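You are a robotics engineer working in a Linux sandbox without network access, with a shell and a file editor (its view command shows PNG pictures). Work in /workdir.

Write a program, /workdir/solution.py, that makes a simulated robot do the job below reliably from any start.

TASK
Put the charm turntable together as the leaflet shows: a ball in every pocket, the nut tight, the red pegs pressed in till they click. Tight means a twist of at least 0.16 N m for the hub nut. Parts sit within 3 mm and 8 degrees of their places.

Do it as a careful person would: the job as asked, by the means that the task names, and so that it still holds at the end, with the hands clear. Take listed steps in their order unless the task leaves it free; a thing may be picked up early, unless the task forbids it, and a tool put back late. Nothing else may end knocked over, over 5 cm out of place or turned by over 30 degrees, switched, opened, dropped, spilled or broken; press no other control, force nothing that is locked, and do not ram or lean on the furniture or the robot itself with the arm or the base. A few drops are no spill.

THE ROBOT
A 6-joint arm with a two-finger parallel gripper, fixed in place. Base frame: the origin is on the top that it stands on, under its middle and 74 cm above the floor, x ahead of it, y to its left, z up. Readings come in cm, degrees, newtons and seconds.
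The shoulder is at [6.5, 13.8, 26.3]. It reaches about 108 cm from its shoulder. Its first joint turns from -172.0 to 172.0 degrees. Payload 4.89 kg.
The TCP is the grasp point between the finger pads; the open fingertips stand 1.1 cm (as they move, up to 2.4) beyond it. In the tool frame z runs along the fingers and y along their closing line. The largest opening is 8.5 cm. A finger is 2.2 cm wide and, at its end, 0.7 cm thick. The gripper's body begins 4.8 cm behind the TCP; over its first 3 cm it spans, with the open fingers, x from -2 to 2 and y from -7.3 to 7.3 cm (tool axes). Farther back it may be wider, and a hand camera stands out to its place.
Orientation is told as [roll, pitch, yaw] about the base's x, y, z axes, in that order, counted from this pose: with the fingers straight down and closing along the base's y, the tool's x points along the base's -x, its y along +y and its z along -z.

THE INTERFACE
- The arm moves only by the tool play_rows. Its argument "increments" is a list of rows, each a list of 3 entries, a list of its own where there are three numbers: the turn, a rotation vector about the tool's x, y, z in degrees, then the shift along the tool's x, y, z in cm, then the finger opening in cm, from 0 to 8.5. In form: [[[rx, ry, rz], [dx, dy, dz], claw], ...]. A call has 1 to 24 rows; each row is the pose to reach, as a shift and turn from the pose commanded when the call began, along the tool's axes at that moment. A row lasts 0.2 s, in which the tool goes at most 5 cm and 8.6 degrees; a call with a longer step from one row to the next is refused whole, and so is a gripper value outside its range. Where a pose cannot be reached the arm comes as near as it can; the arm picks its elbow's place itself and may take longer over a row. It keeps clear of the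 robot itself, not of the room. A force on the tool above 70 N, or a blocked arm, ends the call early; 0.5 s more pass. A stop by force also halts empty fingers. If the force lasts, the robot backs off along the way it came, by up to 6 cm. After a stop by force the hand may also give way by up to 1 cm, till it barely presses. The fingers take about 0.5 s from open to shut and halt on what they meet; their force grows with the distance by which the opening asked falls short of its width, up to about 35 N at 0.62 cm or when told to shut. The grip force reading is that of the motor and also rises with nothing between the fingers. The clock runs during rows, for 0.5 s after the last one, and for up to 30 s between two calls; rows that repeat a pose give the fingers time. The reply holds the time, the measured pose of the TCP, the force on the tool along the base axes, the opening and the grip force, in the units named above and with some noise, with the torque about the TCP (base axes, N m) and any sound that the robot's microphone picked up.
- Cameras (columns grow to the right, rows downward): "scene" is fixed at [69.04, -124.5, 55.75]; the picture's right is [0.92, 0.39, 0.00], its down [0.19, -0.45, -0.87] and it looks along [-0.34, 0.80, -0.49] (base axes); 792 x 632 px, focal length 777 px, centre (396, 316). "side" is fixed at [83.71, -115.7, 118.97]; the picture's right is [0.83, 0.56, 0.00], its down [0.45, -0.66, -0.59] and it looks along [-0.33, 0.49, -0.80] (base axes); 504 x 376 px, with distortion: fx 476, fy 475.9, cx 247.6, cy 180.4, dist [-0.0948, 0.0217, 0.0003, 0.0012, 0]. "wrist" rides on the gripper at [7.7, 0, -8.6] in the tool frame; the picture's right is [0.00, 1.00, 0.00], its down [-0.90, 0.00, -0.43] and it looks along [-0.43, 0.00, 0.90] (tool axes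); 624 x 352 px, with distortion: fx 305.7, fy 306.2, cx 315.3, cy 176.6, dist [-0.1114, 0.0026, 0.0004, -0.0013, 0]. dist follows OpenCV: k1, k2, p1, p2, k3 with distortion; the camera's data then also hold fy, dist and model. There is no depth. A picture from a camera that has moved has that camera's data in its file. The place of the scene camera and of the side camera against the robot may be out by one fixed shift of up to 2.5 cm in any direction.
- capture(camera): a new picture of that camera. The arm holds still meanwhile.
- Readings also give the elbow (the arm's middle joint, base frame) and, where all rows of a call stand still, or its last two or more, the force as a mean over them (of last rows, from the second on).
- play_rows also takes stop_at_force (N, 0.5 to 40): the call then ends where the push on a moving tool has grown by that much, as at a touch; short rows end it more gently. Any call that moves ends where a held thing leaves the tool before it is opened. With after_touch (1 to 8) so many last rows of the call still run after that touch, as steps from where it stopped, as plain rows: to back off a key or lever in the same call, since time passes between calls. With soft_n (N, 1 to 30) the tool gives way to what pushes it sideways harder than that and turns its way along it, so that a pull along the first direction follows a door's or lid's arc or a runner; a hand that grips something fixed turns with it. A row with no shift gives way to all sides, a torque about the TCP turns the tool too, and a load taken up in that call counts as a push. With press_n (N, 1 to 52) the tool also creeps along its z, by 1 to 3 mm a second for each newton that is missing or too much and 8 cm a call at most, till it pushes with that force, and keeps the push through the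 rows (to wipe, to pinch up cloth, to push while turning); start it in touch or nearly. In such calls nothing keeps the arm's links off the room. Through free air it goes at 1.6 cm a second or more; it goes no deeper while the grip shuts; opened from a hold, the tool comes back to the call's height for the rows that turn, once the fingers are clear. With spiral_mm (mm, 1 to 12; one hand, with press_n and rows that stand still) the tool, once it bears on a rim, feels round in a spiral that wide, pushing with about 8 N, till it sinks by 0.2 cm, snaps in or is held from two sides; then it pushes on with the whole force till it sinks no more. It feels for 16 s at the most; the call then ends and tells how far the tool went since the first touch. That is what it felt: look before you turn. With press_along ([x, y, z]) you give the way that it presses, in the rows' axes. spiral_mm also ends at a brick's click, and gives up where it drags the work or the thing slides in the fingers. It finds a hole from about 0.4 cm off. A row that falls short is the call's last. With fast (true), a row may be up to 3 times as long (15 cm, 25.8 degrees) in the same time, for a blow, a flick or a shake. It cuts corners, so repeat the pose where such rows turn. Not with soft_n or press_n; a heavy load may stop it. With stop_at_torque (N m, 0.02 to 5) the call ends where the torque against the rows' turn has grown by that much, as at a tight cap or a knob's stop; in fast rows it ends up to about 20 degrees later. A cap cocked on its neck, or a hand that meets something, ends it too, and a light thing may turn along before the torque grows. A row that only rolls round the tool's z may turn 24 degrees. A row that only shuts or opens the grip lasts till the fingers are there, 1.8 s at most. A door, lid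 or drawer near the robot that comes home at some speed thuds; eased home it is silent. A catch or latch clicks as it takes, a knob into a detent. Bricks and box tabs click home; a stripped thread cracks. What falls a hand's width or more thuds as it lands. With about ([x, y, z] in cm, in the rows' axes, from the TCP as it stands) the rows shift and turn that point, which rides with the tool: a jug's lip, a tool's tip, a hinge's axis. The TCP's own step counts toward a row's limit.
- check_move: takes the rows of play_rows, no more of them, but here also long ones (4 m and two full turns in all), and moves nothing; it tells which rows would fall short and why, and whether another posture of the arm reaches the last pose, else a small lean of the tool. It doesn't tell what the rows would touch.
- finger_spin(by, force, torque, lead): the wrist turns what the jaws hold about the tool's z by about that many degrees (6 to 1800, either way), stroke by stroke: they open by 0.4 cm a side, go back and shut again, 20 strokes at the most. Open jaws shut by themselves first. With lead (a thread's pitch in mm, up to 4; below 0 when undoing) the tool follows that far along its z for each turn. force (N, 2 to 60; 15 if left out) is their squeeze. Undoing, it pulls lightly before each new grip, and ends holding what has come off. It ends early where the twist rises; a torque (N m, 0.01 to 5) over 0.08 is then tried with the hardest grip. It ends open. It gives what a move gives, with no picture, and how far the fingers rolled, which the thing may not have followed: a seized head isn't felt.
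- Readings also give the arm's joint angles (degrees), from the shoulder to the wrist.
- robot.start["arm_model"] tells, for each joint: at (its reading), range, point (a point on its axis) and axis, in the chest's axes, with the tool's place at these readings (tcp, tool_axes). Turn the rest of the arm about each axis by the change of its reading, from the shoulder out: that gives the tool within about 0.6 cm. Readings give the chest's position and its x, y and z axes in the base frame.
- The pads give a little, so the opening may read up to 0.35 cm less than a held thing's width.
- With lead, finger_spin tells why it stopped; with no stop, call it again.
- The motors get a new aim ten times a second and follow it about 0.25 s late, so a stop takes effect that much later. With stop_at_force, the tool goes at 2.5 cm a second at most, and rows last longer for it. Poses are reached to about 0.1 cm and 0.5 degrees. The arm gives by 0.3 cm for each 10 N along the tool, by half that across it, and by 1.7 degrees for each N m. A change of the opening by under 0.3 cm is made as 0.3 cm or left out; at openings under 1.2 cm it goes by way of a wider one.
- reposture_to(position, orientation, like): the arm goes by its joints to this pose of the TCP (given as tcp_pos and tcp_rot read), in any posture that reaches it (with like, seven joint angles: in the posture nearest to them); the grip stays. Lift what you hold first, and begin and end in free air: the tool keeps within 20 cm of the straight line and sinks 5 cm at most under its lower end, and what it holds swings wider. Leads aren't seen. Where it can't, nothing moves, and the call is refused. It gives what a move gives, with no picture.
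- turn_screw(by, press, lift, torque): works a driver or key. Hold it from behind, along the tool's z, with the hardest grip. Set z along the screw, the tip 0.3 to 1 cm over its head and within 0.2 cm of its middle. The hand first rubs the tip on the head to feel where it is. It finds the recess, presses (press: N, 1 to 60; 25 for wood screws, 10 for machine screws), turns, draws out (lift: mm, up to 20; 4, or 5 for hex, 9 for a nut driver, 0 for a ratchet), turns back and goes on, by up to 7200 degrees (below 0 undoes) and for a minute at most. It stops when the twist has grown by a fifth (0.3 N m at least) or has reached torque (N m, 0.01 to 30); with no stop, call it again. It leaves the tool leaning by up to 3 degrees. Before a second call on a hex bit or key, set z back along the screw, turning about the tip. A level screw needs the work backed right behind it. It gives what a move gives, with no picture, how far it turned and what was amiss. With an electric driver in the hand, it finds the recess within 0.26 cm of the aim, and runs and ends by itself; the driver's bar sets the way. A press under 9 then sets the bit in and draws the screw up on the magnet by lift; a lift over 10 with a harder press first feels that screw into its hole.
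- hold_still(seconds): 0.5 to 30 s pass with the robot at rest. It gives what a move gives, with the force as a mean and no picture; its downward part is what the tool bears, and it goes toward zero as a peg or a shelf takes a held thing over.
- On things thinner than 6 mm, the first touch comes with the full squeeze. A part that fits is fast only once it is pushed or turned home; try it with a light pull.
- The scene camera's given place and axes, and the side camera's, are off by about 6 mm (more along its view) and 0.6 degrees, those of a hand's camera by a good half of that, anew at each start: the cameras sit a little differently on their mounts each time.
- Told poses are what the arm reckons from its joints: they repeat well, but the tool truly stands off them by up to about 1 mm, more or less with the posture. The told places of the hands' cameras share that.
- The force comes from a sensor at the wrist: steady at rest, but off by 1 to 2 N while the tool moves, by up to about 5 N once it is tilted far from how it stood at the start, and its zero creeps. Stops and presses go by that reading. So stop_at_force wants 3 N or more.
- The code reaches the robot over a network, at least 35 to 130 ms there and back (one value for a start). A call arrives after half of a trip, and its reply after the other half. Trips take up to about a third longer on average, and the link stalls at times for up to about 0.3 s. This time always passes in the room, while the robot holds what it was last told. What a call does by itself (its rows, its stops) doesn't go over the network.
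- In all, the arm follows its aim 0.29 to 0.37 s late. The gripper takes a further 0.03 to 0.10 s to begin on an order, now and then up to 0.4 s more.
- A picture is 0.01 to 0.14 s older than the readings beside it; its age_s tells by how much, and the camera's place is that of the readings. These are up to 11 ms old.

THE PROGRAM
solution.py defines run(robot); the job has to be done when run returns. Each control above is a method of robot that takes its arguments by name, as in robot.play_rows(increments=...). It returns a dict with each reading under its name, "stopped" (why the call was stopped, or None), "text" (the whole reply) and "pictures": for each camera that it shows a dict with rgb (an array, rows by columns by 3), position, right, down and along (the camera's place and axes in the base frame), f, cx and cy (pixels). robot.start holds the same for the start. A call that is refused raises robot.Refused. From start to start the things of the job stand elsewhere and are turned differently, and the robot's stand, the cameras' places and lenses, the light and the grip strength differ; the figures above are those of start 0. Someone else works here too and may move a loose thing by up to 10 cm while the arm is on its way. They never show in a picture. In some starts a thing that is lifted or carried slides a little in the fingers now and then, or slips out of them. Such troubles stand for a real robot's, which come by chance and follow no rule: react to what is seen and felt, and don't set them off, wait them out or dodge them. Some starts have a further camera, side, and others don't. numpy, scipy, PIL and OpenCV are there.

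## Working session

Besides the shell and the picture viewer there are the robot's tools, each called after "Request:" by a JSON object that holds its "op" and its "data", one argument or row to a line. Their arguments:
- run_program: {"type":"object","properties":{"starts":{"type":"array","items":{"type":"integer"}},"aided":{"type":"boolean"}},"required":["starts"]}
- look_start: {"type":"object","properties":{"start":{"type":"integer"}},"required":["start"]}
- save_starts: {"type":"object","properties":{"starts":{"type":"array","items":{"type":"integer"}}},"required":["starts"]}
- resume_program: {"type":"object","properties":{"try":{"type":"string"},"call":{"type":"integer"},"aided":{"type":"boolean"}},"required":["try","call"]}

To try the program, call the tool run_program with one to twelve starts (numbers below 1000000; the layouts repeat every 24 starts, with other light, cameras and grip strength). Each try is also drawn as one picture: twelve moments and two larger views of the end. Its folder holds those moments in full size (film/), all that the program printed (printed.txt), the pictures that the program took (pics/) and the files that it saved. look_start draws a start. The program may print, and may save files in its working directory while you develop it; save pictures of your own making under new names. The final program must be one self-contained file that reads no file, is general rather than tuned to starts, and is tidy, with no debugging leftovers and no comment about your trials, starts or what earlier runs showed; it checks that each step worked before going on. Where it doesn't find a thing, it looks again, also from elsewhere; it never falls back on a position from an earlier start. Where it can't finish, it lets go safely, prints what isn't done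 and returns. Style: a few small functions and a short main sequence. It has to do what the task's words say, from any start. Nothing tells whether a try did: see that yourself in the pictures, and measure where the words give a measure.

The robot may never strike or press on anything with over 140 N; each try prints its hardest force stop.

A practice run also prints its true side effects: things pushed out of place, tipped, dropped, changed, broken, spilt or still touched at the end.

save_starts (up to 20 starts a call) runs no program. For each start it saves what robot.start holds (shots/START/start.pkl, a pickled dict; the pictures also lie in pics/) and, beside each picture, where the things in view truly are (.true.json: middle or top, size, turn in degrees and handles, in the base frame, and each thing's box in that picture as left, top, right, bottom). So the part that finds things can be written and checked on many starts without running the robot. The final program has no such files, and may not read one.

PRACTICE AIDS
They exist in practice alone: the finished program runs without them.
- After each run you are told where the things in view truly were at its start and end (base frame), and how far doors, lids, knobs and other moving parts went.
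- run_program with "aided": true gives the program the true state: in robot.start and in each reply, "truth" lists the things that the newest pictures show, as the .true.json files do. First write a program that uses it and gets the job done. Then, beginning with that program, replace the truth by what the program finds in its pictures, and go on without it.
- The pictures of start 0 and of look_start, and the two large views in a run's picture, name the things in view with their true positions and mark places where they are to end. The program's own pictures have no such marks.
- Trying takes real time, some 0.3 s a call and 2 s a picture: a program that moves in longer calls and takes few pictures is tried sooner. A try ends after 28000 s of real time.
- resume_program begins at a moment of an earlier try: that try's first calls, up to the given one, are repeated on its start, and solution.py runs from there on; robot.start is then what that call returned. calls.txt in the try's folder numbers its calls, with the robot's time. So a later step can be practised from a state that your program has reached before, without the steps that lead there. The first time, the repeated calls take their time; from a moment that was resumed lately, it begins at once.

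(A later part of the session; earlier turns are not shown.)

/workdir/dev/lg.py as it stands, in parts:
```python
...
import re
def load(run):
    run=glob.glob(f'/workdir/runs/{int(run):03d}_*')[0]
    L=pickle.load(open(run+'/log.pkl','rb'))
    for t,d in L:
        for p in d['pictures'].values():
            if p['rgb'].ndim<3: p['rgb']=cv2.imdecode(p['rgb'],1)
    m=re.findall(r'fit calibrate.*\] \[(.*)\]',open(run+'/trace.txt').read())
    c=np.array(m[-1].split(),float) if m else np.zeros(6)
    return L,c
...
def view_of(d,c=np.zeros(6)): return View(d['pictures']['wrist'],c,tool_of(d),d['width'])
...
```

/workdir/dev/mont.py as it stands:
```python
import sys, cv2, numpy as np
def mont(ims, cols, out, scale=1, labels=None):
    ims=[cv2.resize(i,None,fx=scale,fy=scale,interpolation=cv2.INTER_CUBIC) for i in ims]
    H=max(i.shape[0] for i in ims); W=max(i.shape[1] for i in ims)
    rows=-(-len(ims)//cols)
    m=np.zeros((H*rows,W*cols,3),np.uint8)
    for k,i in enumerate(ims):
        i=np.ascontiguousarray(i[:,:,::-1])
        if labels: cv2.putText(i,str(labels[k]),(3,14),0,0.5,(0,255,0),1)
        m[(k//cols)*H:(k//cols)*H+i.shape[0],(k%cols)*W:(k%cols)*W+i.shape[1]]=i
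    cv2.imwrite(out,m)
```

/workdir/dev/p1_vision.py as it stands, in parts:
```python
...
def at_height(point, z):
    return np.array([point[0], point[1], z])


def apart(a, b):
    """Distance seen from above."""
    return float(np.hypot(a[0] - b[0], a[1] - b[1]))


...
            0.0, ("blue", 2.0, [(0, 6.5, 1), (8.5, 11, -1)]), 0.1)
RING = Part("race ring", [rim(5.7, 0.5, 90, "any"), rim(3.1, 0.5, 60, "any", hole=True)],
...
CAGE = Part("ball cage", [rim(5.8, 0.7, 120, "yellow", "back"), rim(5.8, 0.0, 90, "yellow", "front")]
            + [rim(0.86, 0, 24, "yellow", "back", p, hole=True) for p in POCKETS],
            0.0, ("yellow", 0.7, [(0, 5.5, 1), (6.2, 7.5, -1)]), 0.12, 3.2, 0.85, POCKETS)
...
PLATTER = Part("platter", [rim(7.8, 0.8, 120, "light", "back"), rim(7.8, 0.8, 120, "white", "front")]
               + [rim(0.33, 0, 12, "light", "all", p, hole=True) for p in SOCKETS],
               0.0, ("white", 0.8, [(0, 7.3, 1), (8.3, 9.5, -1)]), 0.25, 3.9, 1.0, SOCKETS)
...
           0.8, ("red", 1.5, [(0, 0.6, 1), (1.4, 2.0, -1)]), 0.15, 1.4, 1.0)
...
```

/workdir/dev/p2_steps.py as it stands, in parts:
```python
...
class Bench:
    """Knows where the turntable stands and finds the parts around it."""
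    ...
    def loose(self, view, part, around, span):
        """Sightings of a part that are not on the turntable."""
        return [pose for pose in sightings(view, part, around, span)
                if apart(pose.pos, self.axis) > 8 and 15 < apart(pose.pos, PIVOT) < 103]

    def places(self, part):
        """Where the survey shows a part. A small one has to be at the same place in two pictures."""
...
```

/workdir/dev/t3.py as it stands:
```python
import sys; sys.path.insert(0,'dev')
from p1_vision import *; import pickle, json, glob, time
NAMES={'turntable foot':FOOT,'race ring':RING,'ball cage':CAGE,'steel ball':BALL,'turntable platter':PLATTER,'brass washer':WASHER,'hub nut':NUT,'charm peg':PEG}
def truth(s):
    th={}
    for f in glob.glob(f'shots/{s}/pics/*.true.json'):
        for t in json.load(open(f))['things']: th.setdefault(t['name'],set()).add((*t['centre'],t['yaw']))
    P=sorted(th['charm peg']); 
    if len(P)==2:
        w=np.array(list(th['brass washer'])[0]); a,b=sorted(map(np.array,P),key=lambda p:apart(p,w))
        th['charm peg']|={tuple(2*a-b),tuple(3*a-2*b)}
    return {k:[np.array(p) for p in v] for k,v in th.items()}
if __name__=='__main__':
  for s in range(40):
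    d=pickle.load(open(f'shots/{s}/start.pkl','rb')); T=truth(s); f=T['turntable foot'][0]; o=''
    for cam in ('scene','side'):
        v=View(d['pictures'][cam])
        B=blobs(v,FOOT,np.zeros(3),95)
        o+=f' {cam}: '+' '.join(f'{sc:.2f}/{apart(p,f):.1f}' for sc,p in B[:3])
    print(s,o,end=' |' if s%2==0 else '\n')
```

```bash
cd /workdir; for s in 0 12; do echo == $s; grep "fit_ring\|  fit " runs/016_start$s/trace.txt | grep -v "survey\|rise" | cut -c1-215; done; grep -h "calibrate ball\|measure_axis foot" runs/016*/trace.txt | cut -c1-220
```

```text
== 0
     fit close_look ball cage [ 39.58 -68.25   0.04] tilt 0.0 share 0.92 moved [ 0.01 -0.03  0.04] [('TRUE', [39.8, -67.8, 0.8], [0.0, 1.5], 0)] 
     fit calibrate ball cage [ 39.85 -67.79   0.  ] tilt 0.1 share 0.94 moved [0.27 0.45 0.  ] [('TRUE', [39.8, -67.8, 0.8], [0.0, 1.5], 0)] [ 0.294 -0.456 -0.042 -0.246  0.233 -0.35 ]
     fit measure_axis foot [ 26.92 -49.46  -0.06] tilt 0.0 share 0.97 moved [ 0.36  0.36 -0.06] [('TRUE', [26.9, -49.5, 4.6], [0.0, 9.2], 0)] 
44 fit_ring>take>find>close_look>travel>move 15  t 67.8 [25.71, -68.0, 14.95] [-0.4, 0.1, -88.2] F [-0.1, -0.7, 0.1] T [0.1, -0.01, 0.0] w 4.13 0.0 
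45 fit_ring>take>find>close_look>travel>move 3  t 69.1 [25.68, -68.03, 7.38] [0.3, 0.0, -88.6] F [0.0, -0.9, 0.9] T [0.15, -0.01, 0.0] w 4.1 0.0 
46 PIC 18 fit_ring>take>find>close_look>look
     fit close_look race ring [ 21.37 -68.05   0.9 ] tilt 0.0 share 0.99 moved [ 0.    0.01 -0.  ] [('TRUE', [21.3, -68.1, 1.2], [0.9, 1.4], 0)] 
47 fit_ring>take>move 2  t 70.3 [25.66, -67.92, 7.41] [-0.2, -0.2, -88.1] F [-0.3, -1.2, 0.3] T [0.18, -0.06, 0.01] w 4.13 0.1 
48 fit_ring>take>move 10 {'stop_at_force': 5} t 73.0 [25.67, -67.97, 3.37] [0.2, 0.0, -88.6] F [-0.4, -0.4, -0.3] T [0.07, -0.06, 0.0] w 4.13 0.1 
49 fit_ring>take>grip 3  t 74.5 [25.68, -67.96, 3.37] [0.2, 0.0, -88.6] F [-0.6, 0.8, 1.5] T [-0.1, 0.11, -0.09] w 2.69 34.4 
50 fit_ring>take>move 6  t 76.4 [25.69, -67.9, 5.36] [0.2, -0.1, -88.6] F [-0.4, -1.4, -3.5] T [0.21, -0.17, -0.01] w 2.69 34.7 
52 fit_ring>bring>travel>move 10  t 80.8 [32.53, -48.57, 15.02] [0.0, 0.4, -79.9] F [-0.3, -1.5, -2.8] T [0.23, -0.18, 0.0] w 2.69 34.6 
53 fit_ring>bring>travel>move 3  t 82.1 [32.55, -48.58, 12.43] [0.3, -0.1, -79.9] F [0.5, -0.5, -2.7] T [0.1, -0.07, 0.0] w 2.69 35.0 
54 PIC 19 fit_ring>bring>in_hand>look
     fit in_hand race ring [ 28.4  -49.25   9.94] tilt 0.1 share 0.78 moved [ 0.07  0.07 -0.02] [('TRUE', [28.4, -49.3, 10.2], [10.0, 10.5], 0)] 
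55 fit_ring>bring>settle>move 2  t 83.4 [32.41, -48.52, 12.57] [0.3, -0.1, -79.9] F [-0.3, -0.9, -2.9] T [0.15, -0.17, -0.01] w 2.69 34.6 
56 fit_ring>bring>settle>move 2  t 84.5 [32.45, -48.61, 12.47] [0.3, -0.1, -79.9] F [-0.3, -1.1, -3.0] T [0.18, -0.18, -0.02] w 2.69 34.4 
57 fit_ring>lower>move 23 {'stop_at_force': 4.0} t 89.8 [32.51, -48.63, 7.13] [0.5, -0.1, -80.4] F [-0.3, -1.1, -2.7] T [0.17, -0.18, 0.0] w 2.69 34.2 
58 fit_ring>lower>move 9 {'stop_at_force': 4.0} t 92.2 [32.4, -48.57, 5.52] [0.2, -0.2, -79.9] F [0.0, -1.3, -3.1] T [0.22, -0.12, -0.01] w 2.69 34.6 ["stopped in row 9: the force on the tool changed by as much as w
59 fit_ring>let_go>move 2  t 93.2 [32.42, -48.58, 5.63] [0.2, -0.2, -79.9] F [-0.2, -1.3, -3.0] T [0.21, -0.13, -0.02] w 2.69 34.9 
60 fit_ring>let_go>grip 3  t 94.7 [32.42, -48.58, 5.62] [0.2, -0.2, -79.9] F [-0.7, -1.4, -0.6] T [0.2, -0.1, -0.01] w 3.43 0.1 
62 fit_ring>on_turntable>travel>move 3  t 97.9 [27.19, -51.42, 14.98] [0.2, 0.2, -81.5] F [0.2, -0.9, 0.4] T [0.14, 0.04, 0.0] w 3.43 0.0 
63 PIC 20 fit_ring>on_turntable>look
     fit on_turntable race ring [ 28.22 -49.27   2.94] tilt 4.1 share 0.84 moved [1.31 0.19 0.34] [('TRUE', [28.2, -49.3, 3.2], [2.5, 4.0], 4)] 
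     fit on_turntable race ring [ 28.23 -49.26   2.98] tilt 4.5 share 0.82 moved [0.01 0.01 0.04] [('TRUE', [28.2, -49.3, 3.2], [2.5, 4.0], 4)] 
64 fit_ring>travel>move 4  t 99.6 [35.18, -48.23, 14.95] [-0.4, -0.1, -72.2] F [-0.4, -1.0, -0.8] T [0.15, -0.07, -0.01] w 0.0 25.8 
65 fit_ring>travel>move 3  t 100.9 [35.14, -48.23, 7.21] [0.2, -0.1, -72.8] F [-0.3, -0.8, 1.1] T [0.13, -0.04, 0.0] w 0.0 25.9 
66 fit_ring>move 8 {'stop_at_force': 4} t 103.2 [35.15, -48.22, 5.18] [0.2, -0.1, -72.3] F [0.6, -0.5, 0.0] T [0.07, 0.07, -0.01] w 0.0 26.3 
67 fit_ring>move 16 {'stop_at_force': 6} t 107.1 [33.08, -48.52, 5.18] [-0.3, -0.2, -72.3] F [0.8, -1.3, -0.2] T [0.18, 0.02, -0.01] w 0.0 25.8 
68 fit_ring>move 2  t 108.2 [33.52, -48.45, 5.18] [-0.3, -0.1, -72.3] F [-0.1, -1.1, -0.2] T [0.18, -0.02, 0.0] w 0.0 25.4 
70 fit_ring>on_turntable>travel>move 3  t 111.0 [27.26, -51.46, 14.93] [-0.1, 0.3, -81.8] F [0.5, -0.8, 0.2] T [0.12, 0.08, -0.02] w 0.0 25.9 
71 PIC 21 fit_ring>on_turntable>look
     fit on_turntable race ring [ 26.88 -49.49   2.61] tilt 0.6 share 0.89 moved [-0.04 -0.03  0.01] [('TRUE', [26.9, -49.5, 2.9], [2.6, 3.1], 0)] 
     fit on_turntable race ring [ 26.88 -49.49   2.65] tilt 0.3 share 0.87 moved [0.01 0.   0.03] [('TRUE', [26.9, -49.5, 2.9], [2.6, 3.1], 0)] 
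== 12
     fit close_look ball cage [ 41.61 -64.3    0.04] tilt 0.1 share 0.95 moved [ 0.01 -0.03  0.04] [('TRUE', [41.3, -63.8, 0.8], [0.0, 1.5], 0)] 
     fit calibrate ball cage [ 41.23 -63.87   0.  ] tilt 0.1 share 0.97 moved [-0.38  0.42  0.  ] [('TRUE', [41.3, -63.8, 0.8], [0.0, 1.5], 0)] [-0.2   -0.527 -0.133 -0.143 -0.018  0.478]
     fit measure_axis foot [ 25.16 -49.33  -0.01] tilt 0.0 share 1.00 moved [-0.17  0.46 -0.01] [('TRUE', [25.2, -49.3, 4.6], [0.0, 9.2], 0)] 
43 fit_ring>take>find>close_look>travel>move 16  t 61.6 [20.9, -67.0, 14.92] [0.1, 0.5, -92.2] F [0.3, 0.4, -0.2] T [-0.06, 0.04, 0.01] w 4.12 0.1 
44 fit_ring>take>find>close_look>travel>move 3  t 62.8 [20.8, -66.98, 7.4] [-0.3, -0.3, -92.7] F [0.5, -0.4, 0.1] T [0.06, 0.05, 0.01] w 4.12 0.1 
45 PIC 18 fit_ring>take>find>close_look>look
     fit close_look race ring [ 16.61 -66.77   0.9 ] tilt 0.0 share 0.98 moved [-0. -0. -0.] [('TRUE', [16.6, -66.7, 1.2], [0.9, 1.4], 0)] 
46 fit_ring>take>move 2  t 64.1 [20.86, -66.97, 7.4] [0.2, -0.1, -92.2] F [0.0, 0.3, 0.0] T [-0.06, 0.01, 0.02] w 4.12 0.1 
47 fit_ring>take>move 10 {'stop_at_force': 5} t 66.7 [20.95, -66.92, 3.33] [0.2, -0.1, -92.2] F [0.5, 0.2, 0.4] T [-0.04, 0.05, 0.01] w 4.08 0.0 
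48 fit_ring>take>grip 3  t 68.2 [20.94, -66.93, 3.35] [0.1, 0.3, -92.7] F [0.4, -0.2, 0.8] T [0.02, -0.06, 0.01] w 2.68 33.7 
49 fit_ring>take>move 5  t 69.9 [20.95, -66.88, 5.34] [0.0, 0.2, -92.7] F [0.3, 0.1, -3.2] T [-0.02, -0.1, 0.0] w 2.68 33.6 
51 fit_ring>bring>travel>move 10  t 74.2 [30.66, -48.48, 14.92] [0.1, 0.4, -81.7] F [0.3, 0.6, -2.9] T [-0.11, -0.1, 0.0] w 2.68 33.8 
52 fit_ring>bring>travel>move 2  t 75.2 [30.86, -48.49, 12.46] [0.1, 0.4, -81.7] F [-0.2, 0.5, -2.1] T [-0.06, -0.16, 0.01] w 2.68 34.2 
53 PIC 19 fit_ring>bring>in_hand>look
     fit in_hand race ring [ 26.59 -49.07  10.03] tilt 0.1 share 0.87 moved [-0.02  0.08  0.02] [('TRUE', [26.6, -49.1, 10.3], [10.0, 10.6], 0)] 
54 fit_ring>bring>settle>move 2  t 76.4 [30.79, -48.65, 12.39] [0.1, 0.4, -81.7] F [-0.1, 0.7, -2.8] T [-0.08, -0.14, 0.01] w 2.68 33.3 
55 fit_ring>bring>settle>move 2  t 77.4 [30.89, -48.6, 12.42] [-0.1, 0.3, -82.2] F [0.5, -0.2, -2.4] T [0.04, -0.04, 0.01] w 2.68 33.5 
56 fit_ring>bring>settle>move 2  t 78.4 [30.79, -48.52, 12.47] [0.2, 0.3, -81.7] F [0.3, 0.2, -2.4] T [-0.01, -0.09, 0.01] w 2.68 33.4 
57 fit_ring>bring>settle>move 2  t 79.5 [30.83, -48.63, 12.46] [0.3, 0.8, -82.2] F [-0.2, 0.4, -2.3] T [-0.05, -0.17, 0.0] w 2.68 33.7 
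58 fit_ring>lower>move 23 {'stop_at_force': 4.0} t 84.7 [30.83, -48.7, 7.07] [0.3, 0.8, -82.2] F [0.2, 0.4, -2.8] T [-0.05, -0.1, 0.0] w 2.68 34.3 
59 fit_ring>lower>move 9 {'stop_at_force': 4.0} t 87.0 [30.83, -48.59, 5.52] [0.3, 0.8, -82.1] F [0.6, 0.4, -2.4] T [-0.04, -0.08, 0.0] w 2.68 33.4 ["stopped in row 9: the force on the tool changed by as much as was
60 fit_ring>let_go>move 2  t 88.1 [30.81, -48.59, 5.62] [0.3, 0.8, -82.2] F [-0.2, 0.1, -3.0] T [-0.01, -0.19, -0.01] w 2.68 34.2 
61 fit_ring>let_go>grip 3  t 89.5 [30.81, -48.59, 5.62] [0.3, 0.8, -82.1] F [0.2, 0.6, -0.4] T [-0.08, -0.01, -0.02] w 3.44 0.0 
63 fit_ring>on_turntable>travel>move 3  t 92.6 [25.34, -51.36, 14.97] [-0.1, 0.1, -83.4] F [0.4, 0.5, 0.2] T [-0.07, 0.03, 0.01] w 3.44 0.0 
64 PIC 20 fit_ring>on_turntable>look
     fit on_turntable race ring [ 26.59 -49.18   2.96] tilt 3.9 share 0.96 moved [1.42 0.15 0.36] [('TRUE', [26.6, -49.1, 3.2], [2.5, 3.9], 4)] 
     fit on_turntable race ring [ 26.59 -49.18   2.99] tilt 4.2 share 0.95 moved [0.   0.01 0.03] [('TRUE', [26.6, -49.1, 3.2], [2.5, 3.9], 4)] 
65 fit_ring>travel>move 4  t 94.2 [33.62, -48.43, 15.09] [0.2, 0.1, -74.6] F [-0.2, 0.2, 0.1] T [-0.01, -0.04, -0.01] w 0.0 23.9 
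66 fit_ring>travel>move 3  t 95.4 [33.52, -48.45, 7.21] [-0.3, -0.4, -75.1] F [0.4, 0.6, 0.4] T [-0.09, 0.03, -0.01] w 0.0 24.8 
67 fit_ring>move 8 {'stop_at_force': 4} t 97.6 [33.62, -48.43, 5.1] [0.3, 0.1, -74.6] F [0.0, 0.3, 0.3] T [-0.07, -0.04, 0.02] w 0.0 24.4 
68 fit_ring>move 17 {'stop_at_force': 6} t 100.7 [32.15, -48.6, 5.26] [0.3, 0.1, -74.7] F [0.1, 0.5, -0.3] T [-0.09, 0.0, -0.01] w 0.0 24.2 ["stopped in row 13: the force on the tool changed by as much as was asked;
69 fit_ring>move 2  t 101.8 [32.59, -48.48, 5.15] [0.3, 0.1, -74.6] F [-0.2, 0.8, 0.1] T [-0.12, -0.05, -0.01] w 0.0 24.2 
71 fit_ring>on_turntable>travel>move 3  t 104.4 [25.35, -51.34, 15.04] [-0.3, 0.1, -83.2] F [0.8, 0.3, 0.3] T [-0.02, 0.09, 0.0] w 0.0 24.4 
72 PIC 21 fit_ring>on_turntable>look
     fit on_turntable race ring [ 25.78 -49.36   2.97] tilt 3.2 share 0.93 moved [ 0.61 -0.03  0.37] [('TRUE', [25.8, -49.4, 3.2], [2.6, 3.8], 4)] 
     fit on_turntable race ring [ 25.78 -49.36   3.  ] tilt 3.6 share 0.93 moved [0.   0.01 0.02] [('TRUE', [25.8, -49.4, 3.2], [2.6, 3.8], 4)] 
73 fit_ring>travel>move 3  t 105.8 [32.84, -49.71, 15.02] [0.2, -0.3, -84.9] F [-0.2, 0.7, -0.4] T [-0.13, -0.05, -0.01] w 0.0 24.1 
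74 fit_ring>travel>move 3  t 107.0 [32.75, -49.69, 7.16] [-0.4, 0.2, -84.4] F [0.1, 0.5, 0.1] T [-0.11, 0.01, -0.01] w 0.0 24.5 
75 fit_ring>move 8 {'stop_at_force': 4} t 109.3 [32.76, -49.64, 5.14] [0.2, -0.2, -84.9] F [0.0, 0.1, 0.5] T [-0.02, -0.03, 0.02] w 0.0 24.5 
76 fit_ring>move 11 {'stop_at_force': 6} t 112.1 [31.42, -49.59, 5.19] [0.3, 0.3, -84.4] F [2.8, 0.7, -0.3] T [-0.04, -0.09, 0.0] w 0.0 24.5 
77 fit_ring>move 2  t 113.2 [31.84, -49.62, 5.2] [0.1, 0.3, -84.4] F [-0.2, 0.5, -0.4] T [-0.08, -0.05, -0.02] w 0.0 24.4 
79 fit_ring>on_turntable>travel>move 3  t 115.9 [25.39, -51.35, 15.01] [-0.1, -0.2, -83.3] F [0.6, 0.6, -0.4] T [-0.07, 0.07, -0.01] w 0.0 24.1 
80 PIC 22 fit_ring>on_turntable>look
     fit on_turntable race ring [ 25.08 -49.32   2.64] tilt 0.4 share 0.96 moved [-0.08  0.02  0.04] [('TRUE', [25.1, -49.3, 2.9], [2.6, 3.1], 0)] 
     fit on_turntable race ring [ 25.09 -49.31   2.66] tilt 0.5 share 0.93 moved [0.   0.   0.02] [('TRUE', [25.1, -49.3, 2.9], [2.6, 3.1], 0)] 
     fit calibrate ball cage [ 39.85 -67.79   0.  ] tilt 0.1 share 0.94 moved [0.27 0.45 0.  ] [('TRUE', [39.8, -67.8, 0.8], [0.0, 1.5], 0)] [ 0.294 -0.456 -0.042 -0.246  0.233 -0.35 ]
     fit measure_axis foot [ 26.92 -49.46  -0.06] tilt 0.0 share 0.97 moved [ 0.36  0.36 -0.06] [('TRUE', [26.9, -49.5, 4.6], [0.0, 9.2], 0)] 
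     fit calibrate ball cage [ 40.95 -67.88   0.  ] tilt 0.1 share 0.96 moved [ 0.05 -0.34  0.  ] [('TRUE', [41.1, -67.8, 0.8], [0.0, 1.5], 0)] [ 0.026  0.184  0.509 -0.387 -0.325  0.082]
     fit measure_axis foot [ 26.99 -46.71  -0.03] tilt 0.0 share 0.98 moved [-0.   -0.57 -0.03] [('TRUE', [27.1, -46.7, 4.6], [0.0, 9.2], 0)] 
     fit calibrate ball cage [32.49 58.9   0.  ] tilt 0.1 share 0.96 moved [-0.31 -0.28  0.  ] [('TRUE', [32.5, 58.9, 0.8], [0.0, 1.5], 0)] [-0.042 -0.219  0.582 -0.04  -0.135  0.06 ]
     fit measure_axis foot [28.27 40.91 -0.01] tilt 0.0 share 0.98 moved [ 0.12 -0.03 -0.01] [('TRUE', [28.3, 40.9, 4.6], [0.0, 9.2], 0)] 
     fit calibrate ball cage [ 41.23 -63.87   0.  ] tilt 0.1 share 0.97 moved [-0.38  0.42  0.  ] [('TRUE', [41.3, -63.8, 0.8], [0.0, 1.5], 0)] [-0.2   -0.527 -0.133 -0.143 -0.018  0.478]
     fit measure_axis foot [ 25.16 -49.33  -0.01] tilt 0.0 share 1.00 moved [-0.17  0.46 -0.01] [('TRUE', [25.2, -49.3, 4.6], [0.0, 9.2], 0)] 
     fit calibrate ball cage [ 35.79 -64.29  -0.  ] tilt 0.1 share 0.97 moved [-0.05 -0.39 -0.  ] [('TRUE', [35.8, -64.3, 0.8], [0.0, 1.5], 0)] [-0.104  0.27  -0.119 -0.485 -0.133  0.311]
     fit measure_axis foot [ 27.48 -47.84  -0.02] tilt 0.0 share 0.99 moved [-0.06 -0.49 -0.02] [('TRUE', [27.5, -47.8, 4.6], [0.0, 9.2], 0)] 
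     fit calibrate ball cage [ 38.8  -64.62  -0.  ] tilt 0.1 share 0.96 moved [ 0.19 -0.27 -0.  ] [('TRUE', [38.7, -64.7, 0.8], [0.0, 1.5], 0)] [-0.003  0.507 -0.773 -0.422  0.101 -0.211]
     fit measure_axis foot [ 27.63 -47.89  -0.06] tilt 0.0 share 0.97 moved [ 0.05 -0.38 -0.06] [('TRUE', [27.5, -48.0, 4.6], [0.0, 9.2], 0)] 
```

```bash
cd /workdir; python3 - <<'E'
p='/workdir/dev/lg.py'; s=open(p).read()
s=s.replace("def load(run):\n    run=glob.glob(f'/workdir/runs/{int(run):03d}_*')[0]","def load(run,start='*'):\n    run=glob.glob(f'/workdir/runs/{int(run):03d}_start{start}')[0]")
s+='''
from t3 import truth as _truth
NM={'turntable foot':FOOT,'race ring':RING,'ball cage':CAGE,'steel ball':BALL,'turntable platter':PLATTER,'brass washer':WASHER,'hub nut':NUT,'charm peg':PEG}
def truth(s): return _truth(s%24)
'''
open(p,'w').write(s)
E
cat > dev/ev.py <<'E'
exec(open('/workdir/dev/lg.py').read())
run=int(sys.argv[1])
for s in map(int,sys.argv[2].split(',')):
    L,c=load(run,s); T=truth(s); V=[view_of(d,c) for t,d in L if 'survey' in t][:8]
    b=Bench(None); b.axis=at_height(T['turntable foot'][0],0); b.overview=V
    for name,part in list(NM.items())[1:]:
        if len(sys.argv)>3 and part.name not in sys.argv[3].split(','): continue
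        seen=[(k,p.pos) for k,v in enumerate(V) for p in b.loose(v,part,b.axis,55)]
        votes=[sum(apart(p,t)<1.0 for k,p in seen) for t in T[name]]
        false=[p for k,p in seen if min(apart(p,t) for t in T[name])>1.0]
        P=b.places(part); 
        print(s,part.name,'votes',votes,'false',len(false),'places',[round(min(apart(p,t) for t in T[name]),1) for p in P],[p[:2].round(0).tolist() for p in P if min(apart(p,t) for t in T[name])>1])
E
python3 dev/ev.py 16 0,1,4,11,12,14
```

```text
0 race ring votes [6] false 0 places [0.1] []
0 ball cage votes [7] false 0 places [0.2] []
0 ball votes [6, 6, 1, 4, 4, 3, 6, 6] false 28 places [0.2, 0.1, 0.2, 0.3, 0.2, 0.2, 24.3, 31.9, 0.3, 28.0, 24.7, 23.2, 30.8, 30.7, 27.6] [[42.0, -64.0], [39.0, -72.0], [35.0, -67.0], [37.0, -64.0], [40.0, -63.0], [37.0, -70.0], [42.0, -71.0], [44.0, -68.0]]
0 platter votes [4] false 0 places [0.1] []
0 washer votes [4] false 1 places [0.1] []
0 hub nut votes [7] false 0 places [0.1] []
0 peg votes [3, 2, 3, 2] false 0 places [0.3, 0.1, 0.2, 0.1] []
1 race ring votes [6] false 0 places [0.1] []
1 ball cage votes [6] false 0 places [0.2] []
1 ball votes [3, 4, 3, 4, 4, 5, 3, 3] false 37 places [0.1, 0.1, 0.1, 0.1, 33.5, 39.1, 42.4, 35.9, 0.1, 0.1, 0.1, 0.2, 34.6, 37.4, 40.9, 41.4, 38.2] [[40.0, -63.0], [37.0, -69.0], [41.0, -72.0], [37.0, -65.0], [43.0, -64.0], [45.0, -67.0], [44.0, -70.0], [38.0, -71.0], [41.0, -68.0]]
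1 platter votes [4] false 0 places [0.2] []
1 washer votes [2] false 1 places [0.1] []
1 hub nut votes [7] false 2 places [0.2] []
1 peg votes [2, 4, 2, 3] false 1 places [0.4, 0.4, 0.2, 0.1] []
4 race ring votes [5] false 0 places [0.2] []
4 ball cage votes [7] false 0 places [0.2] []
4 ball votes [3, 4, 4, 3, 5, 3, 5, 1] false 47 places [29.1, 0.4, 0.3, 32.5, 30.0, 0.4, 0.4, 31.9, 35.1, 36.8, 0.4, 0.6, 0.5, 35.9, 27.9, 2.6, 33.1] [[41.0, -61.0], [39.0, -65.0], [36.0, -62.0], [43.0, -64.0], [42.0, -67.0], [39.0, -69.0], [36.0, -68.0], [38.0, -60.0], [37.0, -22.0], [35.0, -64.0]]
4 platter votes [4] false 0 places [0.2] []
4 washer votes [3] false 0 places [0.3] []
4 hub nut votes [4] false 2 places [0.1] []
4 peg votes [4, 3, 4, 4] false 0 places [0.2, 0.2, 0.3, 0.2] []
11 race ring votes [5] false 0 places [0.2] []
11 ball cage votes [7] false 0 places [0.1] []
11 ball votes [4, 3, 3, 4, 2, 4, 4, 4] false 42 places [31.3, 0.2, 0.2, 0.1, 0.1, 0.1, 25.4, 31.6, 32.4, 0.1, 23.7, 28.4, 0.3, 25.3, 28.4, 28.5, 0.3] [[33.0, 63.0], [32.0, 54.0], [37.0, 58.0], [36.0, 61.0], [29.0, 55.0], [35.0, 55.0], [28.0, 59.0], [29.0, 62.0], [32.0, 59.0]]
11 platter votes [2] false 0 places [0.2] []
11 washer votes [6] false 1 places [0.0] []
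11 hub nut votes [6] false 1 places [0.1] []
11 peg votes [4, 5, 4, 5] false 0 places [0.2, 0.1, 0.2, 0.1] []
12 race ring votes [6] false 0 places [0.1] []
12 ball cage votes [7] false 0 places [0.2] []
12 ball votes [2, 5, 1, 3, 4, 4, 3, 4] false 61 places [0.1, 32.2, 29.3, 33.3, 25.8, 34.0, 0.1, 0.1, 0.1, 26.3, 27.4, 51.1, 0.1, 0.1, 30.7, 0.2, 30.1] [[37.0, -66.0], [37.0, -63.0], [43.0, -67.0], [41.0, -60.0], [40.0, -68.0], [38.0, -60.0], [44.0, -61.0], [24.0, -82.0], [45.0, -64.0], [41.0, -64.0]]
12 platter votes [4] false 0 places [0.2] []
12 washer votes [4] false 0 places [0.1] []
12 hub nut votes [6] false 2 places [0.2] []
12 peg votes [4, 4, 5, 5] false 0 places [0.1, 0.2, 0.3, 0.3] []
14 race ring votes [6] false 0 places [0.2] []
14 ball cage votes [6] false 0 places [0.1] []
14 ball votes [4, 6, 3, 5, 3, 3, 4, 4] false 40 places [0.2, 0.3, 31.4, 0.4, 0.3, 0.2, 28.4, 34.1, 34.6, 36.8, 36.7, 0.3, 0.3, 0.2, 28.3, 30.5, 32.7] [[40.0, -63.0], [38.0, -60.0], [32.0, -65.0], [39.0, -66.0], [37.0, -68.0], [34.0, -68.0], [34.0, -60.0], [32.0, -61.0], [36.0, -64.0]]
14 platter votes [5] false 0 places [0.2] []
14 washer votes [4] false 1 places [0.1] []
14 hub nut votes [7] false 1 places [0.0] []
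14 peg votes [4, 3, 3, 3] false 0 places [0.2, 0.1, 0.1, 0.2] []
```

```bash
cd /workdir && cat dev/build.sh && cat dev/p1_vision.py
```

```text
#!/bin/bash
cd /workdir
if [ "$1" = final ]; then cat dev/p1_vision.py dev/p2_steps.py > solution.py; else cat dev/p1_vision.py dev/p2_steps.py dev/p3_debug.py > solution.py; fi
python3 -c "import ast;ast.parse(open('solution.py').read())" && wc -l solution.py
"""Put the charm turntable together: ring, cage, eight balls, platter, washer, nut, four pegs.

Lengths are in cm, in the robot's base frame. A part's own frame has its origin under its
middle and z up. Parts are found by colour, then measured by fitting their edges in the
pictures of the wrist camera, which is first calibrated on the ball cage.
"""
from dataclasses import dataclass, field

import cv2
import numpy as np
from scipy.ndimage import gaussian_filter1d, map_coordinates, maximum_filter
from scipy.optimize import least_squares
from scipy.spatial.transform import Rotation

UP = np.array([0.0, 0.0, 1.0])
FINGERS_DOWN = np.diag([-1.0, 1.0, -1.0])


class Trouble(Exception):
    """A step did not work out."""


# ---------------------------------------------------------------- geometry

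def turn(rotvec):
    """Rotation matrix of a rotation vector in degrees."""
    return Rotation.from_rotvec(np.asarray(rotvec, float), degrees=True).as_matrix()


def rotvec(matrix):
    return Rotation.from_matrix(matrix).as_rotvec(degrees=True)


def radial(degrees):
    a = np.radians(degrees)
    return np.stack([np.cos(a), np.sin(a), np.zeros_like(a)], -1)


def bearing(vector):
    return np.degrees(np.arctan2(vector[1], vector[0]))


def at_height(point, z):
    return np.array([point[0], point[1], z])


def apart(a, b):
    """Distance seen from above."""
    return float(np.hypot(a[0] - b[0], a[1] - b[1]))


@dataclass(eq=False)
class Pose:
    pos: np.ndarray
    rot: np.ndarray = field(default_factory=lambda: np.eye(3))

    def __matmul__(self, other):
        return Pose(self.place(other.pos), self.rot @ other.rot)

    def place(self, points):
        return self.pos + np.asarray(points) @ self.rot.T

    def inverse(self):
        return Pose(-self.rot.T @ self.pos, self.rot.T)

    def shifted(self, shift):
        return Pose(self.pos + shift, self.rot)

    def raised(self, rise):
        return self.shifted(rise * UP)

    @property
    def tilt(self):
        return float(np.degrees(np.arccos(np.clip(self.rot[2, 2], -1, 1))))


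# ---------------------------------------------------------------- the parts

@dataclass
class Edge:
    """Points along an edge of a part, with its direction and the way out of the material."""
    points: np.ndarray
    along: np.ndarray
    outward: np.ndarray
    cue: str
    shown: str

    def seen_from(self, eye):
        """Which points belong to the outline for an eye given in the part's frame."""
        sight = (eye - self.points)[:, :2]
        facing = (sight * self.outward[:, :2]).sum(1) / np.linalg.norm(sight, axis=1)
        return {"all": facing < 2, "back": facing < 0, "front": facing > 0.2,
                "side": np.abs(facing) < 0.05}[self.shown]


def rim(radius, z, count, cue, shown="all", middle=(0, 0, 0), hole=False):
    out = radial(np.arange(count) * 360 / count)
    return Edge(middle + radius * out + z * UP, np.cross(UP, out), -out if hole else out, cue, shown)


def flanks(radius, heights, cue):
    out = np.tile(radial(np.arange(0, 360, 5.0)), (len(heights), 1))
    points = radius * out + np.repeat(heights, 72)[:, None] * UP
    return Edge(points, np.tile(UP, (len(out), 1)), out, cue, "side")


@dataclass(eq=False)
class Part:
    name: str
    edges: list
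    rest: float           # height of its underside where it lies ready
    blob: tuple           # cue, height above the underside, zones (inner radius, outer radius, weight)
    contrast: float       # least blob score worth a closer look
    width: float = 0.0    # between the fingers
    grip: float = 0.0     # height of the fingertips above its underside
    holes: np.ndarray = None
    handle: float = 0.0   # from its middle to where it is held


POCKETS = 4.4 * radial(np.arange(8) * 45.0) + 0.7 * UP
SOCKETS = 5.6 * radial(np.arange(4) * 90.0) + 0.8 * UP

FOOT = Part("foot", [rim(7.44, 1.25, 120, "blue"), rim(6.2, 2.6, 60, "light", "front")],
            0.0, ("blue", 2.0, [(0, 6.5, 1), (8.5, 11, -1)]), 0.1)
RING = Part("race ring", [rim(5.7, 0.5, 90, "any"), rim(3.1, 0.5, 60, "any", hole=True)],
            0.9, ("grey", 0.5, [(3.4, 5.4, 1), (0, 2.8, -0.5), (6.0, 7.0, -0.5)]), 0.04, 2.8, 0.08, handle=4.3)
CAGE = Part("ball cage", [rim(5.8, 0.7, 120, "yellow", "back"), rim(5.8, 0.0, 90, "yellow", "front")]
            + [rim(0.86, 0, 24, "yellow", "back", p, hole=True) for p in POCKETS],
            0.0, ("yellow", 0.7, [(0, 5.5, 1), (6.2, 7.5, -1)]), 0.12, 3.2, 0.85, POCKETS)
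BALL = Part("ball", [], 1.1, ("steel", 0.9, [(0, 0.6, 1), (0.95, 1.4, -1)]), 0.14, 1.6, 0.45)
PLATTER = Part("platter", [rim(7.8, 0.8, 120, "light", "back"), rim(7.8, 0.8, 120, "white", "front")]
               + [rim(0.33, 0, 12, "light", "all", p, hole=True) for p in SOCKETS],
               0.0, ("white", 0.8, [(0, 7.3, 1), (8.3, 9.5, -1)]), 0.25, 3.9, 1.0, SOCKETS)
WASHER = Part("washer", [rim(1.4, 0.4, 48, "yellow"), rim(0.73, 0.4, 32, "yellow", "back", hole=True)],
              2.1, ("yellow", 0.4, [(0.85, 1.3, 1), (0, 0.55, -0.4), (1.6, 2.1, -0.6)]), 0.06, 2.7, -0.1)
NUT = Part("hub nut", [rim(0.42, 1.7, 32, "light", hole=True), rim(1.42, 1.7, 60, "any", "back")],
           0.0, ("black", 1.2, [(0, 1.3, 1), (2.0, 2.8, -1)]), 0.25, 3.0, 0.5)
PEG = Part("peg", [rim(0.66, 2.25, 72, "red", "back"), rim(0.66, 0.62, 72, "red", "front"),
                   flanks(0.66, np.linspace(0.8, 2.0, 8), "red")],
           0.8, ("red", 1.5, [(0, 0.6, 1), (1.4, 2.0, -1)]), 0.15, 1.4, 1.0)
DISCS = (FOOT, RING, CAGE, PLATTER)   # big enough for one picture to tell their height and tilt


# ---------------------------------------------------------------- pictures

def fingertip_reach(width):
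    """How far the fingertips stand beyond the TCP at an opening."""
    return float(np.interp(width, [1.5, 3, 4, 5, 7, 8.5], [2.43, 2.37, 2.25, 2.09, 1.62, 1.1]))


def edge_image(rgb, cue):
    """An image that is high on the part whose edges are looked for."""
    r, g, b = np.moveaxis(rgb, -1, 0)
    if cue == "any":
        return np.stack([g / 2, r - b, g - b])
    return {"light": g, "white": b, "yellow": g - b, "blue": b - r, "red": r - g}[cue][None]


def blob_image(rgb, cue):
    """The like in ratios, which shadows do not change."""
    r, g, b = np.moveaxis(rgb + 8, -1, 0)
    blue = (b - r) / (b + r)
    if cue == "blue":
        return np.clip(blue, 0.05, 0.45)
    if cue == "yellow":
        return np.clip((g - b) / (g + b), 0.05, 0.5) - np.clip((r - g) / (r + g) - 0.15, 0, 1)
    if cue == "red":
        return np.clip((r - g) / (r + g), 0.1, 0.5)
    if cue == "white":
        return np.log(b) - 2 * np.abs(blue)
    if cue == "black":
        return -np.log(r) - 2 * np.abs(blue)
    grey = np.clip(0.05 - np.abs(blue - 0.05) - np.clip((g - b) / (g + b) - 0.25, 0, 1), -0.3, 0)
    if cue == "grey":
        return np.maximum(grey, -0.15)
    speckle = cv2.GaussianBlur(np.abs(g - cv2.GaussianBlur(g, (0, 0), 2)), (0, 0), 1.5)
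    return grey + np.minimum(speckle / cv2.GaussianBlur(g, (0, 0), 4), 0.25)


class View:
    """A picture with its camera; tool and width tell where the fingers hide it."""

    def __init__(self, picture, correction=np.zeros(6), tool=None, width=None):
        self.rgb = picture["rgb"].astype(np.float32)
        axes = np.array([picture[k] for k in ("right", "down", "along")], float).T
        self.told = Pose(np.array(picture["position"], float), turn(rotvec(axes)))
        self.focal = np.array([picture["f"], picture.get("fy", picture["f"])])
        self.centre = np.array([picture["cx"], picture["cy"]]) - 0.5
        self.dist = np.array(picture.get("dist", np.zeros(5)), float)
        self.tool = tool
        self.correct(correction)
        self.free = np.zeros(self.rgb.shape[:2], np.uint8)
        self.free[3:-3, 3:-3] = 1
        if tool is not None:
            self.hide_fingers(width)
        self.images = {}

    def correct(self, correction):
        self.camera = self.told @ Pose(correction[:3], turn(correction[3:]))

    def hide_fingers(self, width):
        tip = fingertip_reach(width)
        boxes = [(1.15, -0.05, 0.85, 0.05, -3.9), (0.9, 0.5, 1.5, -0.1, -3.9), (2.0, -0.1, 3.3, -3.7, -5.5)]
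        for side in (-1, 1):
            for half, inner, outer, near, far in boxes:
                corners = [(x, side * (width / 2 + y), tip + z)
                           for x in (-half, half) for y in (inner, outer) for z in (near, far)]
                hull = cv2.convexHull(self.project(self.tool.place(corners)).astype(np.int32))
                cv2.fillConvexPoly(self.free, hull, 0)
                cv2.polylines(self.free, [hull], True, 0, 4)

    def image(self, maker, cue):
        if (maker, cue) not in self.images:
            self.images[maker, cue] = maker(self.rgb, cue)
        return self.images[maker, cue]

    def project(self, points):
        q = (np.asarray(points) - self.camera.pos) @ self.camera.rot
        x, y = np.moveaxis(np.clip(q[..., :2] / np.maximum(q[..., 2:], 1e-3), -1.5, 1.5), -1, 0)
        k1, k2, p1, p2, k3 = self.dist
        r2 = np.minimum(x * x + y * y, 2.5)
        gain = 1 + r2 * (k1 + r2 * (k2 + r2 * k3))
        return self.centre + self.focal * np.stack([x * gain + 2 * p1 * x * y + p2 * (r2 + 2 * x * x),
                                                    y * gain + 2 * p2 * x * y + p1 * (r2 + 2 * y * y)], -1)

    def shows(self, pixels):
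        return map_coordinates(self.free, [pixels[..., 1], pixels[..., 0]], order=0) > 0

    def sample(self, image, pixels):
        return map_coordinates(image, [pixels[..., 1], pixels[..., 0]], order=1, mode="nearest")


def blobs(view, part, around, span, rest=None, count=8):
    """Places within span of a point where the picture has the part's colour pattern, best first."""
    cue, height, zones = part.blob
    rest = part.rest if rest is None else rest
    size = max(zone[1] for zone in zones)
    step = size / 14
    ticks = np.arange(-span - size, span + size, step)
    grid = at_height(around, rest + height) + np.stack([*np.meshgrid(ticks, ticks), np.zeros((len(ticks),) * 2)], -1)
    pixels = view.project(grid)
    shown = view.shows(pixels).astype(np.float32)
    flat = view.sample(view.image(blob_image, cue), pixels).astype(np.float32) * shown
    radius = np.hypot(*np.mgrid[-14:15, -14:15]) * step
    score = np.where(np.linalg.norm(grid[..., :2] - around[:2], axis=-1) < span, 0.0, -9.0)
    for inner, outer, weight in zones:
        kernel = ((radius >= inner) & (radius <= outer)).astype(np.float32)
        share = cv2.filter2D(shown, -1, kernel / kernel.sum())
        mean = cv2.filter2D(flat, -1, kernel / kernel.sum()) / np.maximum(share, 1e-3)
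        score += np.where(share > 0.55, weight * mean, -9)
    peaks = np.argwhere((score == maximum_filter(score, 15)) & (score > part.contrast))
    found = []
    for i, j in sorted(map(tuple, peaks), key=lambda peak: -score[peak])[:count]:
        near = np.s_[max(i - 3, 0):i + 4, max(j - 3, 0):j + 4]
        weights = np.clip(score[near] - 0.8 * score[i, j], 0, None)[..., None]
        found.append((score[i, j], at_height((grid[near] * weights).sum((0, 1)) / weights.sum(), rest)))
    return found


def spun(view, part, pose):
    """The pose turned about the part's axis so that its holes lie on those in the picture."""
    if part.holes is None:
        return pose
    cue, size = part.edges[-1].cue, np.linalg.norm(part.edges[-1].points[0] - part.holes[-1])
    image = view.image(edge_image, cue)[0]
    ring = size * radial(np.arange(8) * 45.0)
    best = []
    for angle in np.arange(0, 360 / len(part.holes), 1.5):
        trial = pose @ Pose(np.zeros(3), turn(angle * UP))
        inside, outside = (view.project(trial.place(part.holes[:, None] + k * ring)) for k in (0.5, 1.6))
        depth = view.sample(image, outside).mean(1) - view.sample(image, inside).mean(1)
        best.append((depth[view.shows(inside).all(1)].sum(), angle, trial))
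    return max(best)[2]


def match_edges(view, part, pose, window):
    """Model points, the edge pixels found across them, the normals there, and how many were sought."""
    eye = pose.inverse().place(view.camera.pos)
    steps = np.arange(-window - 2, window + 2.1, 0.5)
    points, pixels, normals, sought = [], [], [], 0
    for edge in part.edges:
        keep = edge.seen_from(eye) & view.shows(view.project(pose.place(edge.points)))
        model = edge.points[keep]
        base = view.project(pose.place(model))
        along = view.project(pose.place(model + 0.01 * edge.along[keep])) - base
        normal = along[:, ::-1] * [1, -1] / np.linalg.norm(along, axis=1, keepdims=True)
        outward = view.project(pose.place(model + 0.01 * edge.outward[keep])) - base
        normal *= np.sign((outward * normal).sum(1, keepdims=True))
        line = base[:, None] + steps[:, None] * normal[:, None]
        profiles = [sum(view.sample(image, line + k * normal[:, None, ::-1] * [1, -1]) for k in (-1, 0, 1)) / 3
                    for image in view.image(edge_image, edge.cue)]
        fall = -2 * gaussian_filter1d(np.array(profiles), 1.5, axis=2, order=1)
        fall = np.linalg.norm(fall, axis=0) if edge.cue == "any" else fall[0]
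        peak = (fall * view.shows(line))[:, 4:-4].argmax(1) + 4
        before, top, after = (fall[np.arange(len(peak)), peak + k] for k in (-1, 0, 1))
        offset = steps[peak] + 0.25 * (before - after) / np.minimum(before - 2 * top + after, -1e-6)
        good = (top >= before) & (top >= after) & (top > 2.5)
        points.append(model[good])
        pixels.append((base + offset[:, None] * normal)[good])
        normals.append(normal[good])
        sought += len(model)
    return np.vstack(points), np.vstack(pixels), np.vstack(normals), sought


def misses(view, pose, match):
    points, pixels, normals, _ = match
    return ((view.project(pose.place(points)) - pixels) * normals).sum(1)


def softened(residuals, scale):
    """Residuals whose squares add up to a loss that outliers hardly raise."""
    return np.sign(residuals) * np.sqrt(np.log1p((residuals / scale) ** 2))


def fit(views, part, guess, slack, windows=(9, 5, 3, 2), axes=np.eye(3), correction=None):
    """Fit the part's edges. slack: how far its pose may be off along and about the axes.

    Returns the pose and the share of its edges that were found there. A camera correction,
    if given, is refined in place.
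    """
    slack = np.array(slack if correction is None else [*slack, 0.5, 0.5, 0.5, 0.6, 0.6, 0.6], float)
    x = np.zeros(6) if correction is None else np.r_[np.zeros(6), correction / slack[6:]]

    def pose_of(x):
        if correction is not None:
            correction[:] = x[6:] * slack[6:]
            for view in views:
                view.correct(correction)
        shift, twist = (x[:6] * slack[:6]).reshape(2, 3) @ axes.T
        return Pose(guess.pos + shift, turn(twist) @ guess.rot)

    def errors(x):
        pose = pose_of(x)
        return np.concatenate([misses(view, pose, match) for view, match in zip(views, matches)])

    for window in windows:
        matches = [match_edges(view, part, pose_of(x), window) for view in views]
        x = least_squares(lambda x: np.r_[softened(errors(x), window / 4), x], x, max_nfev=12).x
    sought = sum(match[3] for match in matches)
    return pose_of(x), (np.abs(errors(x)) < 0.9).sum() / max(sought, 25)


LYING = (1.0, 1.0, 0.01, 0.1, 0.1, 5.0)
LOOSE = (1.0, 1.0, 0.5, 3.0, 3.0, 5.0)


def sightings(view, part, around, span, rest=None):
    """Poses at which the picture shows the part, best first."""
    found = []
    slack = LOOSE if part in DISCS else LYING
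    for score, pos in blobs(view, part, around, span, rest, count=12 if part is BALL else 5):
        if not part.edges:
            found.append((score, Pose(pos)))
            continue
        pose, share = fit([view], part, Pose(pos), slack, (9, 5))
        pose, share = fit([view], part, spun(view, part, pose), slack, (5, 3, 2))
        if share > 0.55:
            found.append((share, pose))
    return [pose for _, pose in sorted(found, key=lambda item: -item[0])]


def glitter(view, point):
    """How uneven the picture is at a point: high on a steel ball, low on the smooth ring."""
    disc = np.vstack([radius * radial(np.arange(0, 360, 15.0)) for radius in (0.1, 0.2, 0.3, 0.4)])
    grey = np.log(view.rgb[..., 1] + 20)
    detail = grey - cv2.GaussianBlur(grey, (0, 0), 1.5)
    return float(np.median(np.abs(view.sample(detail, view.project(point + disc)))))
```

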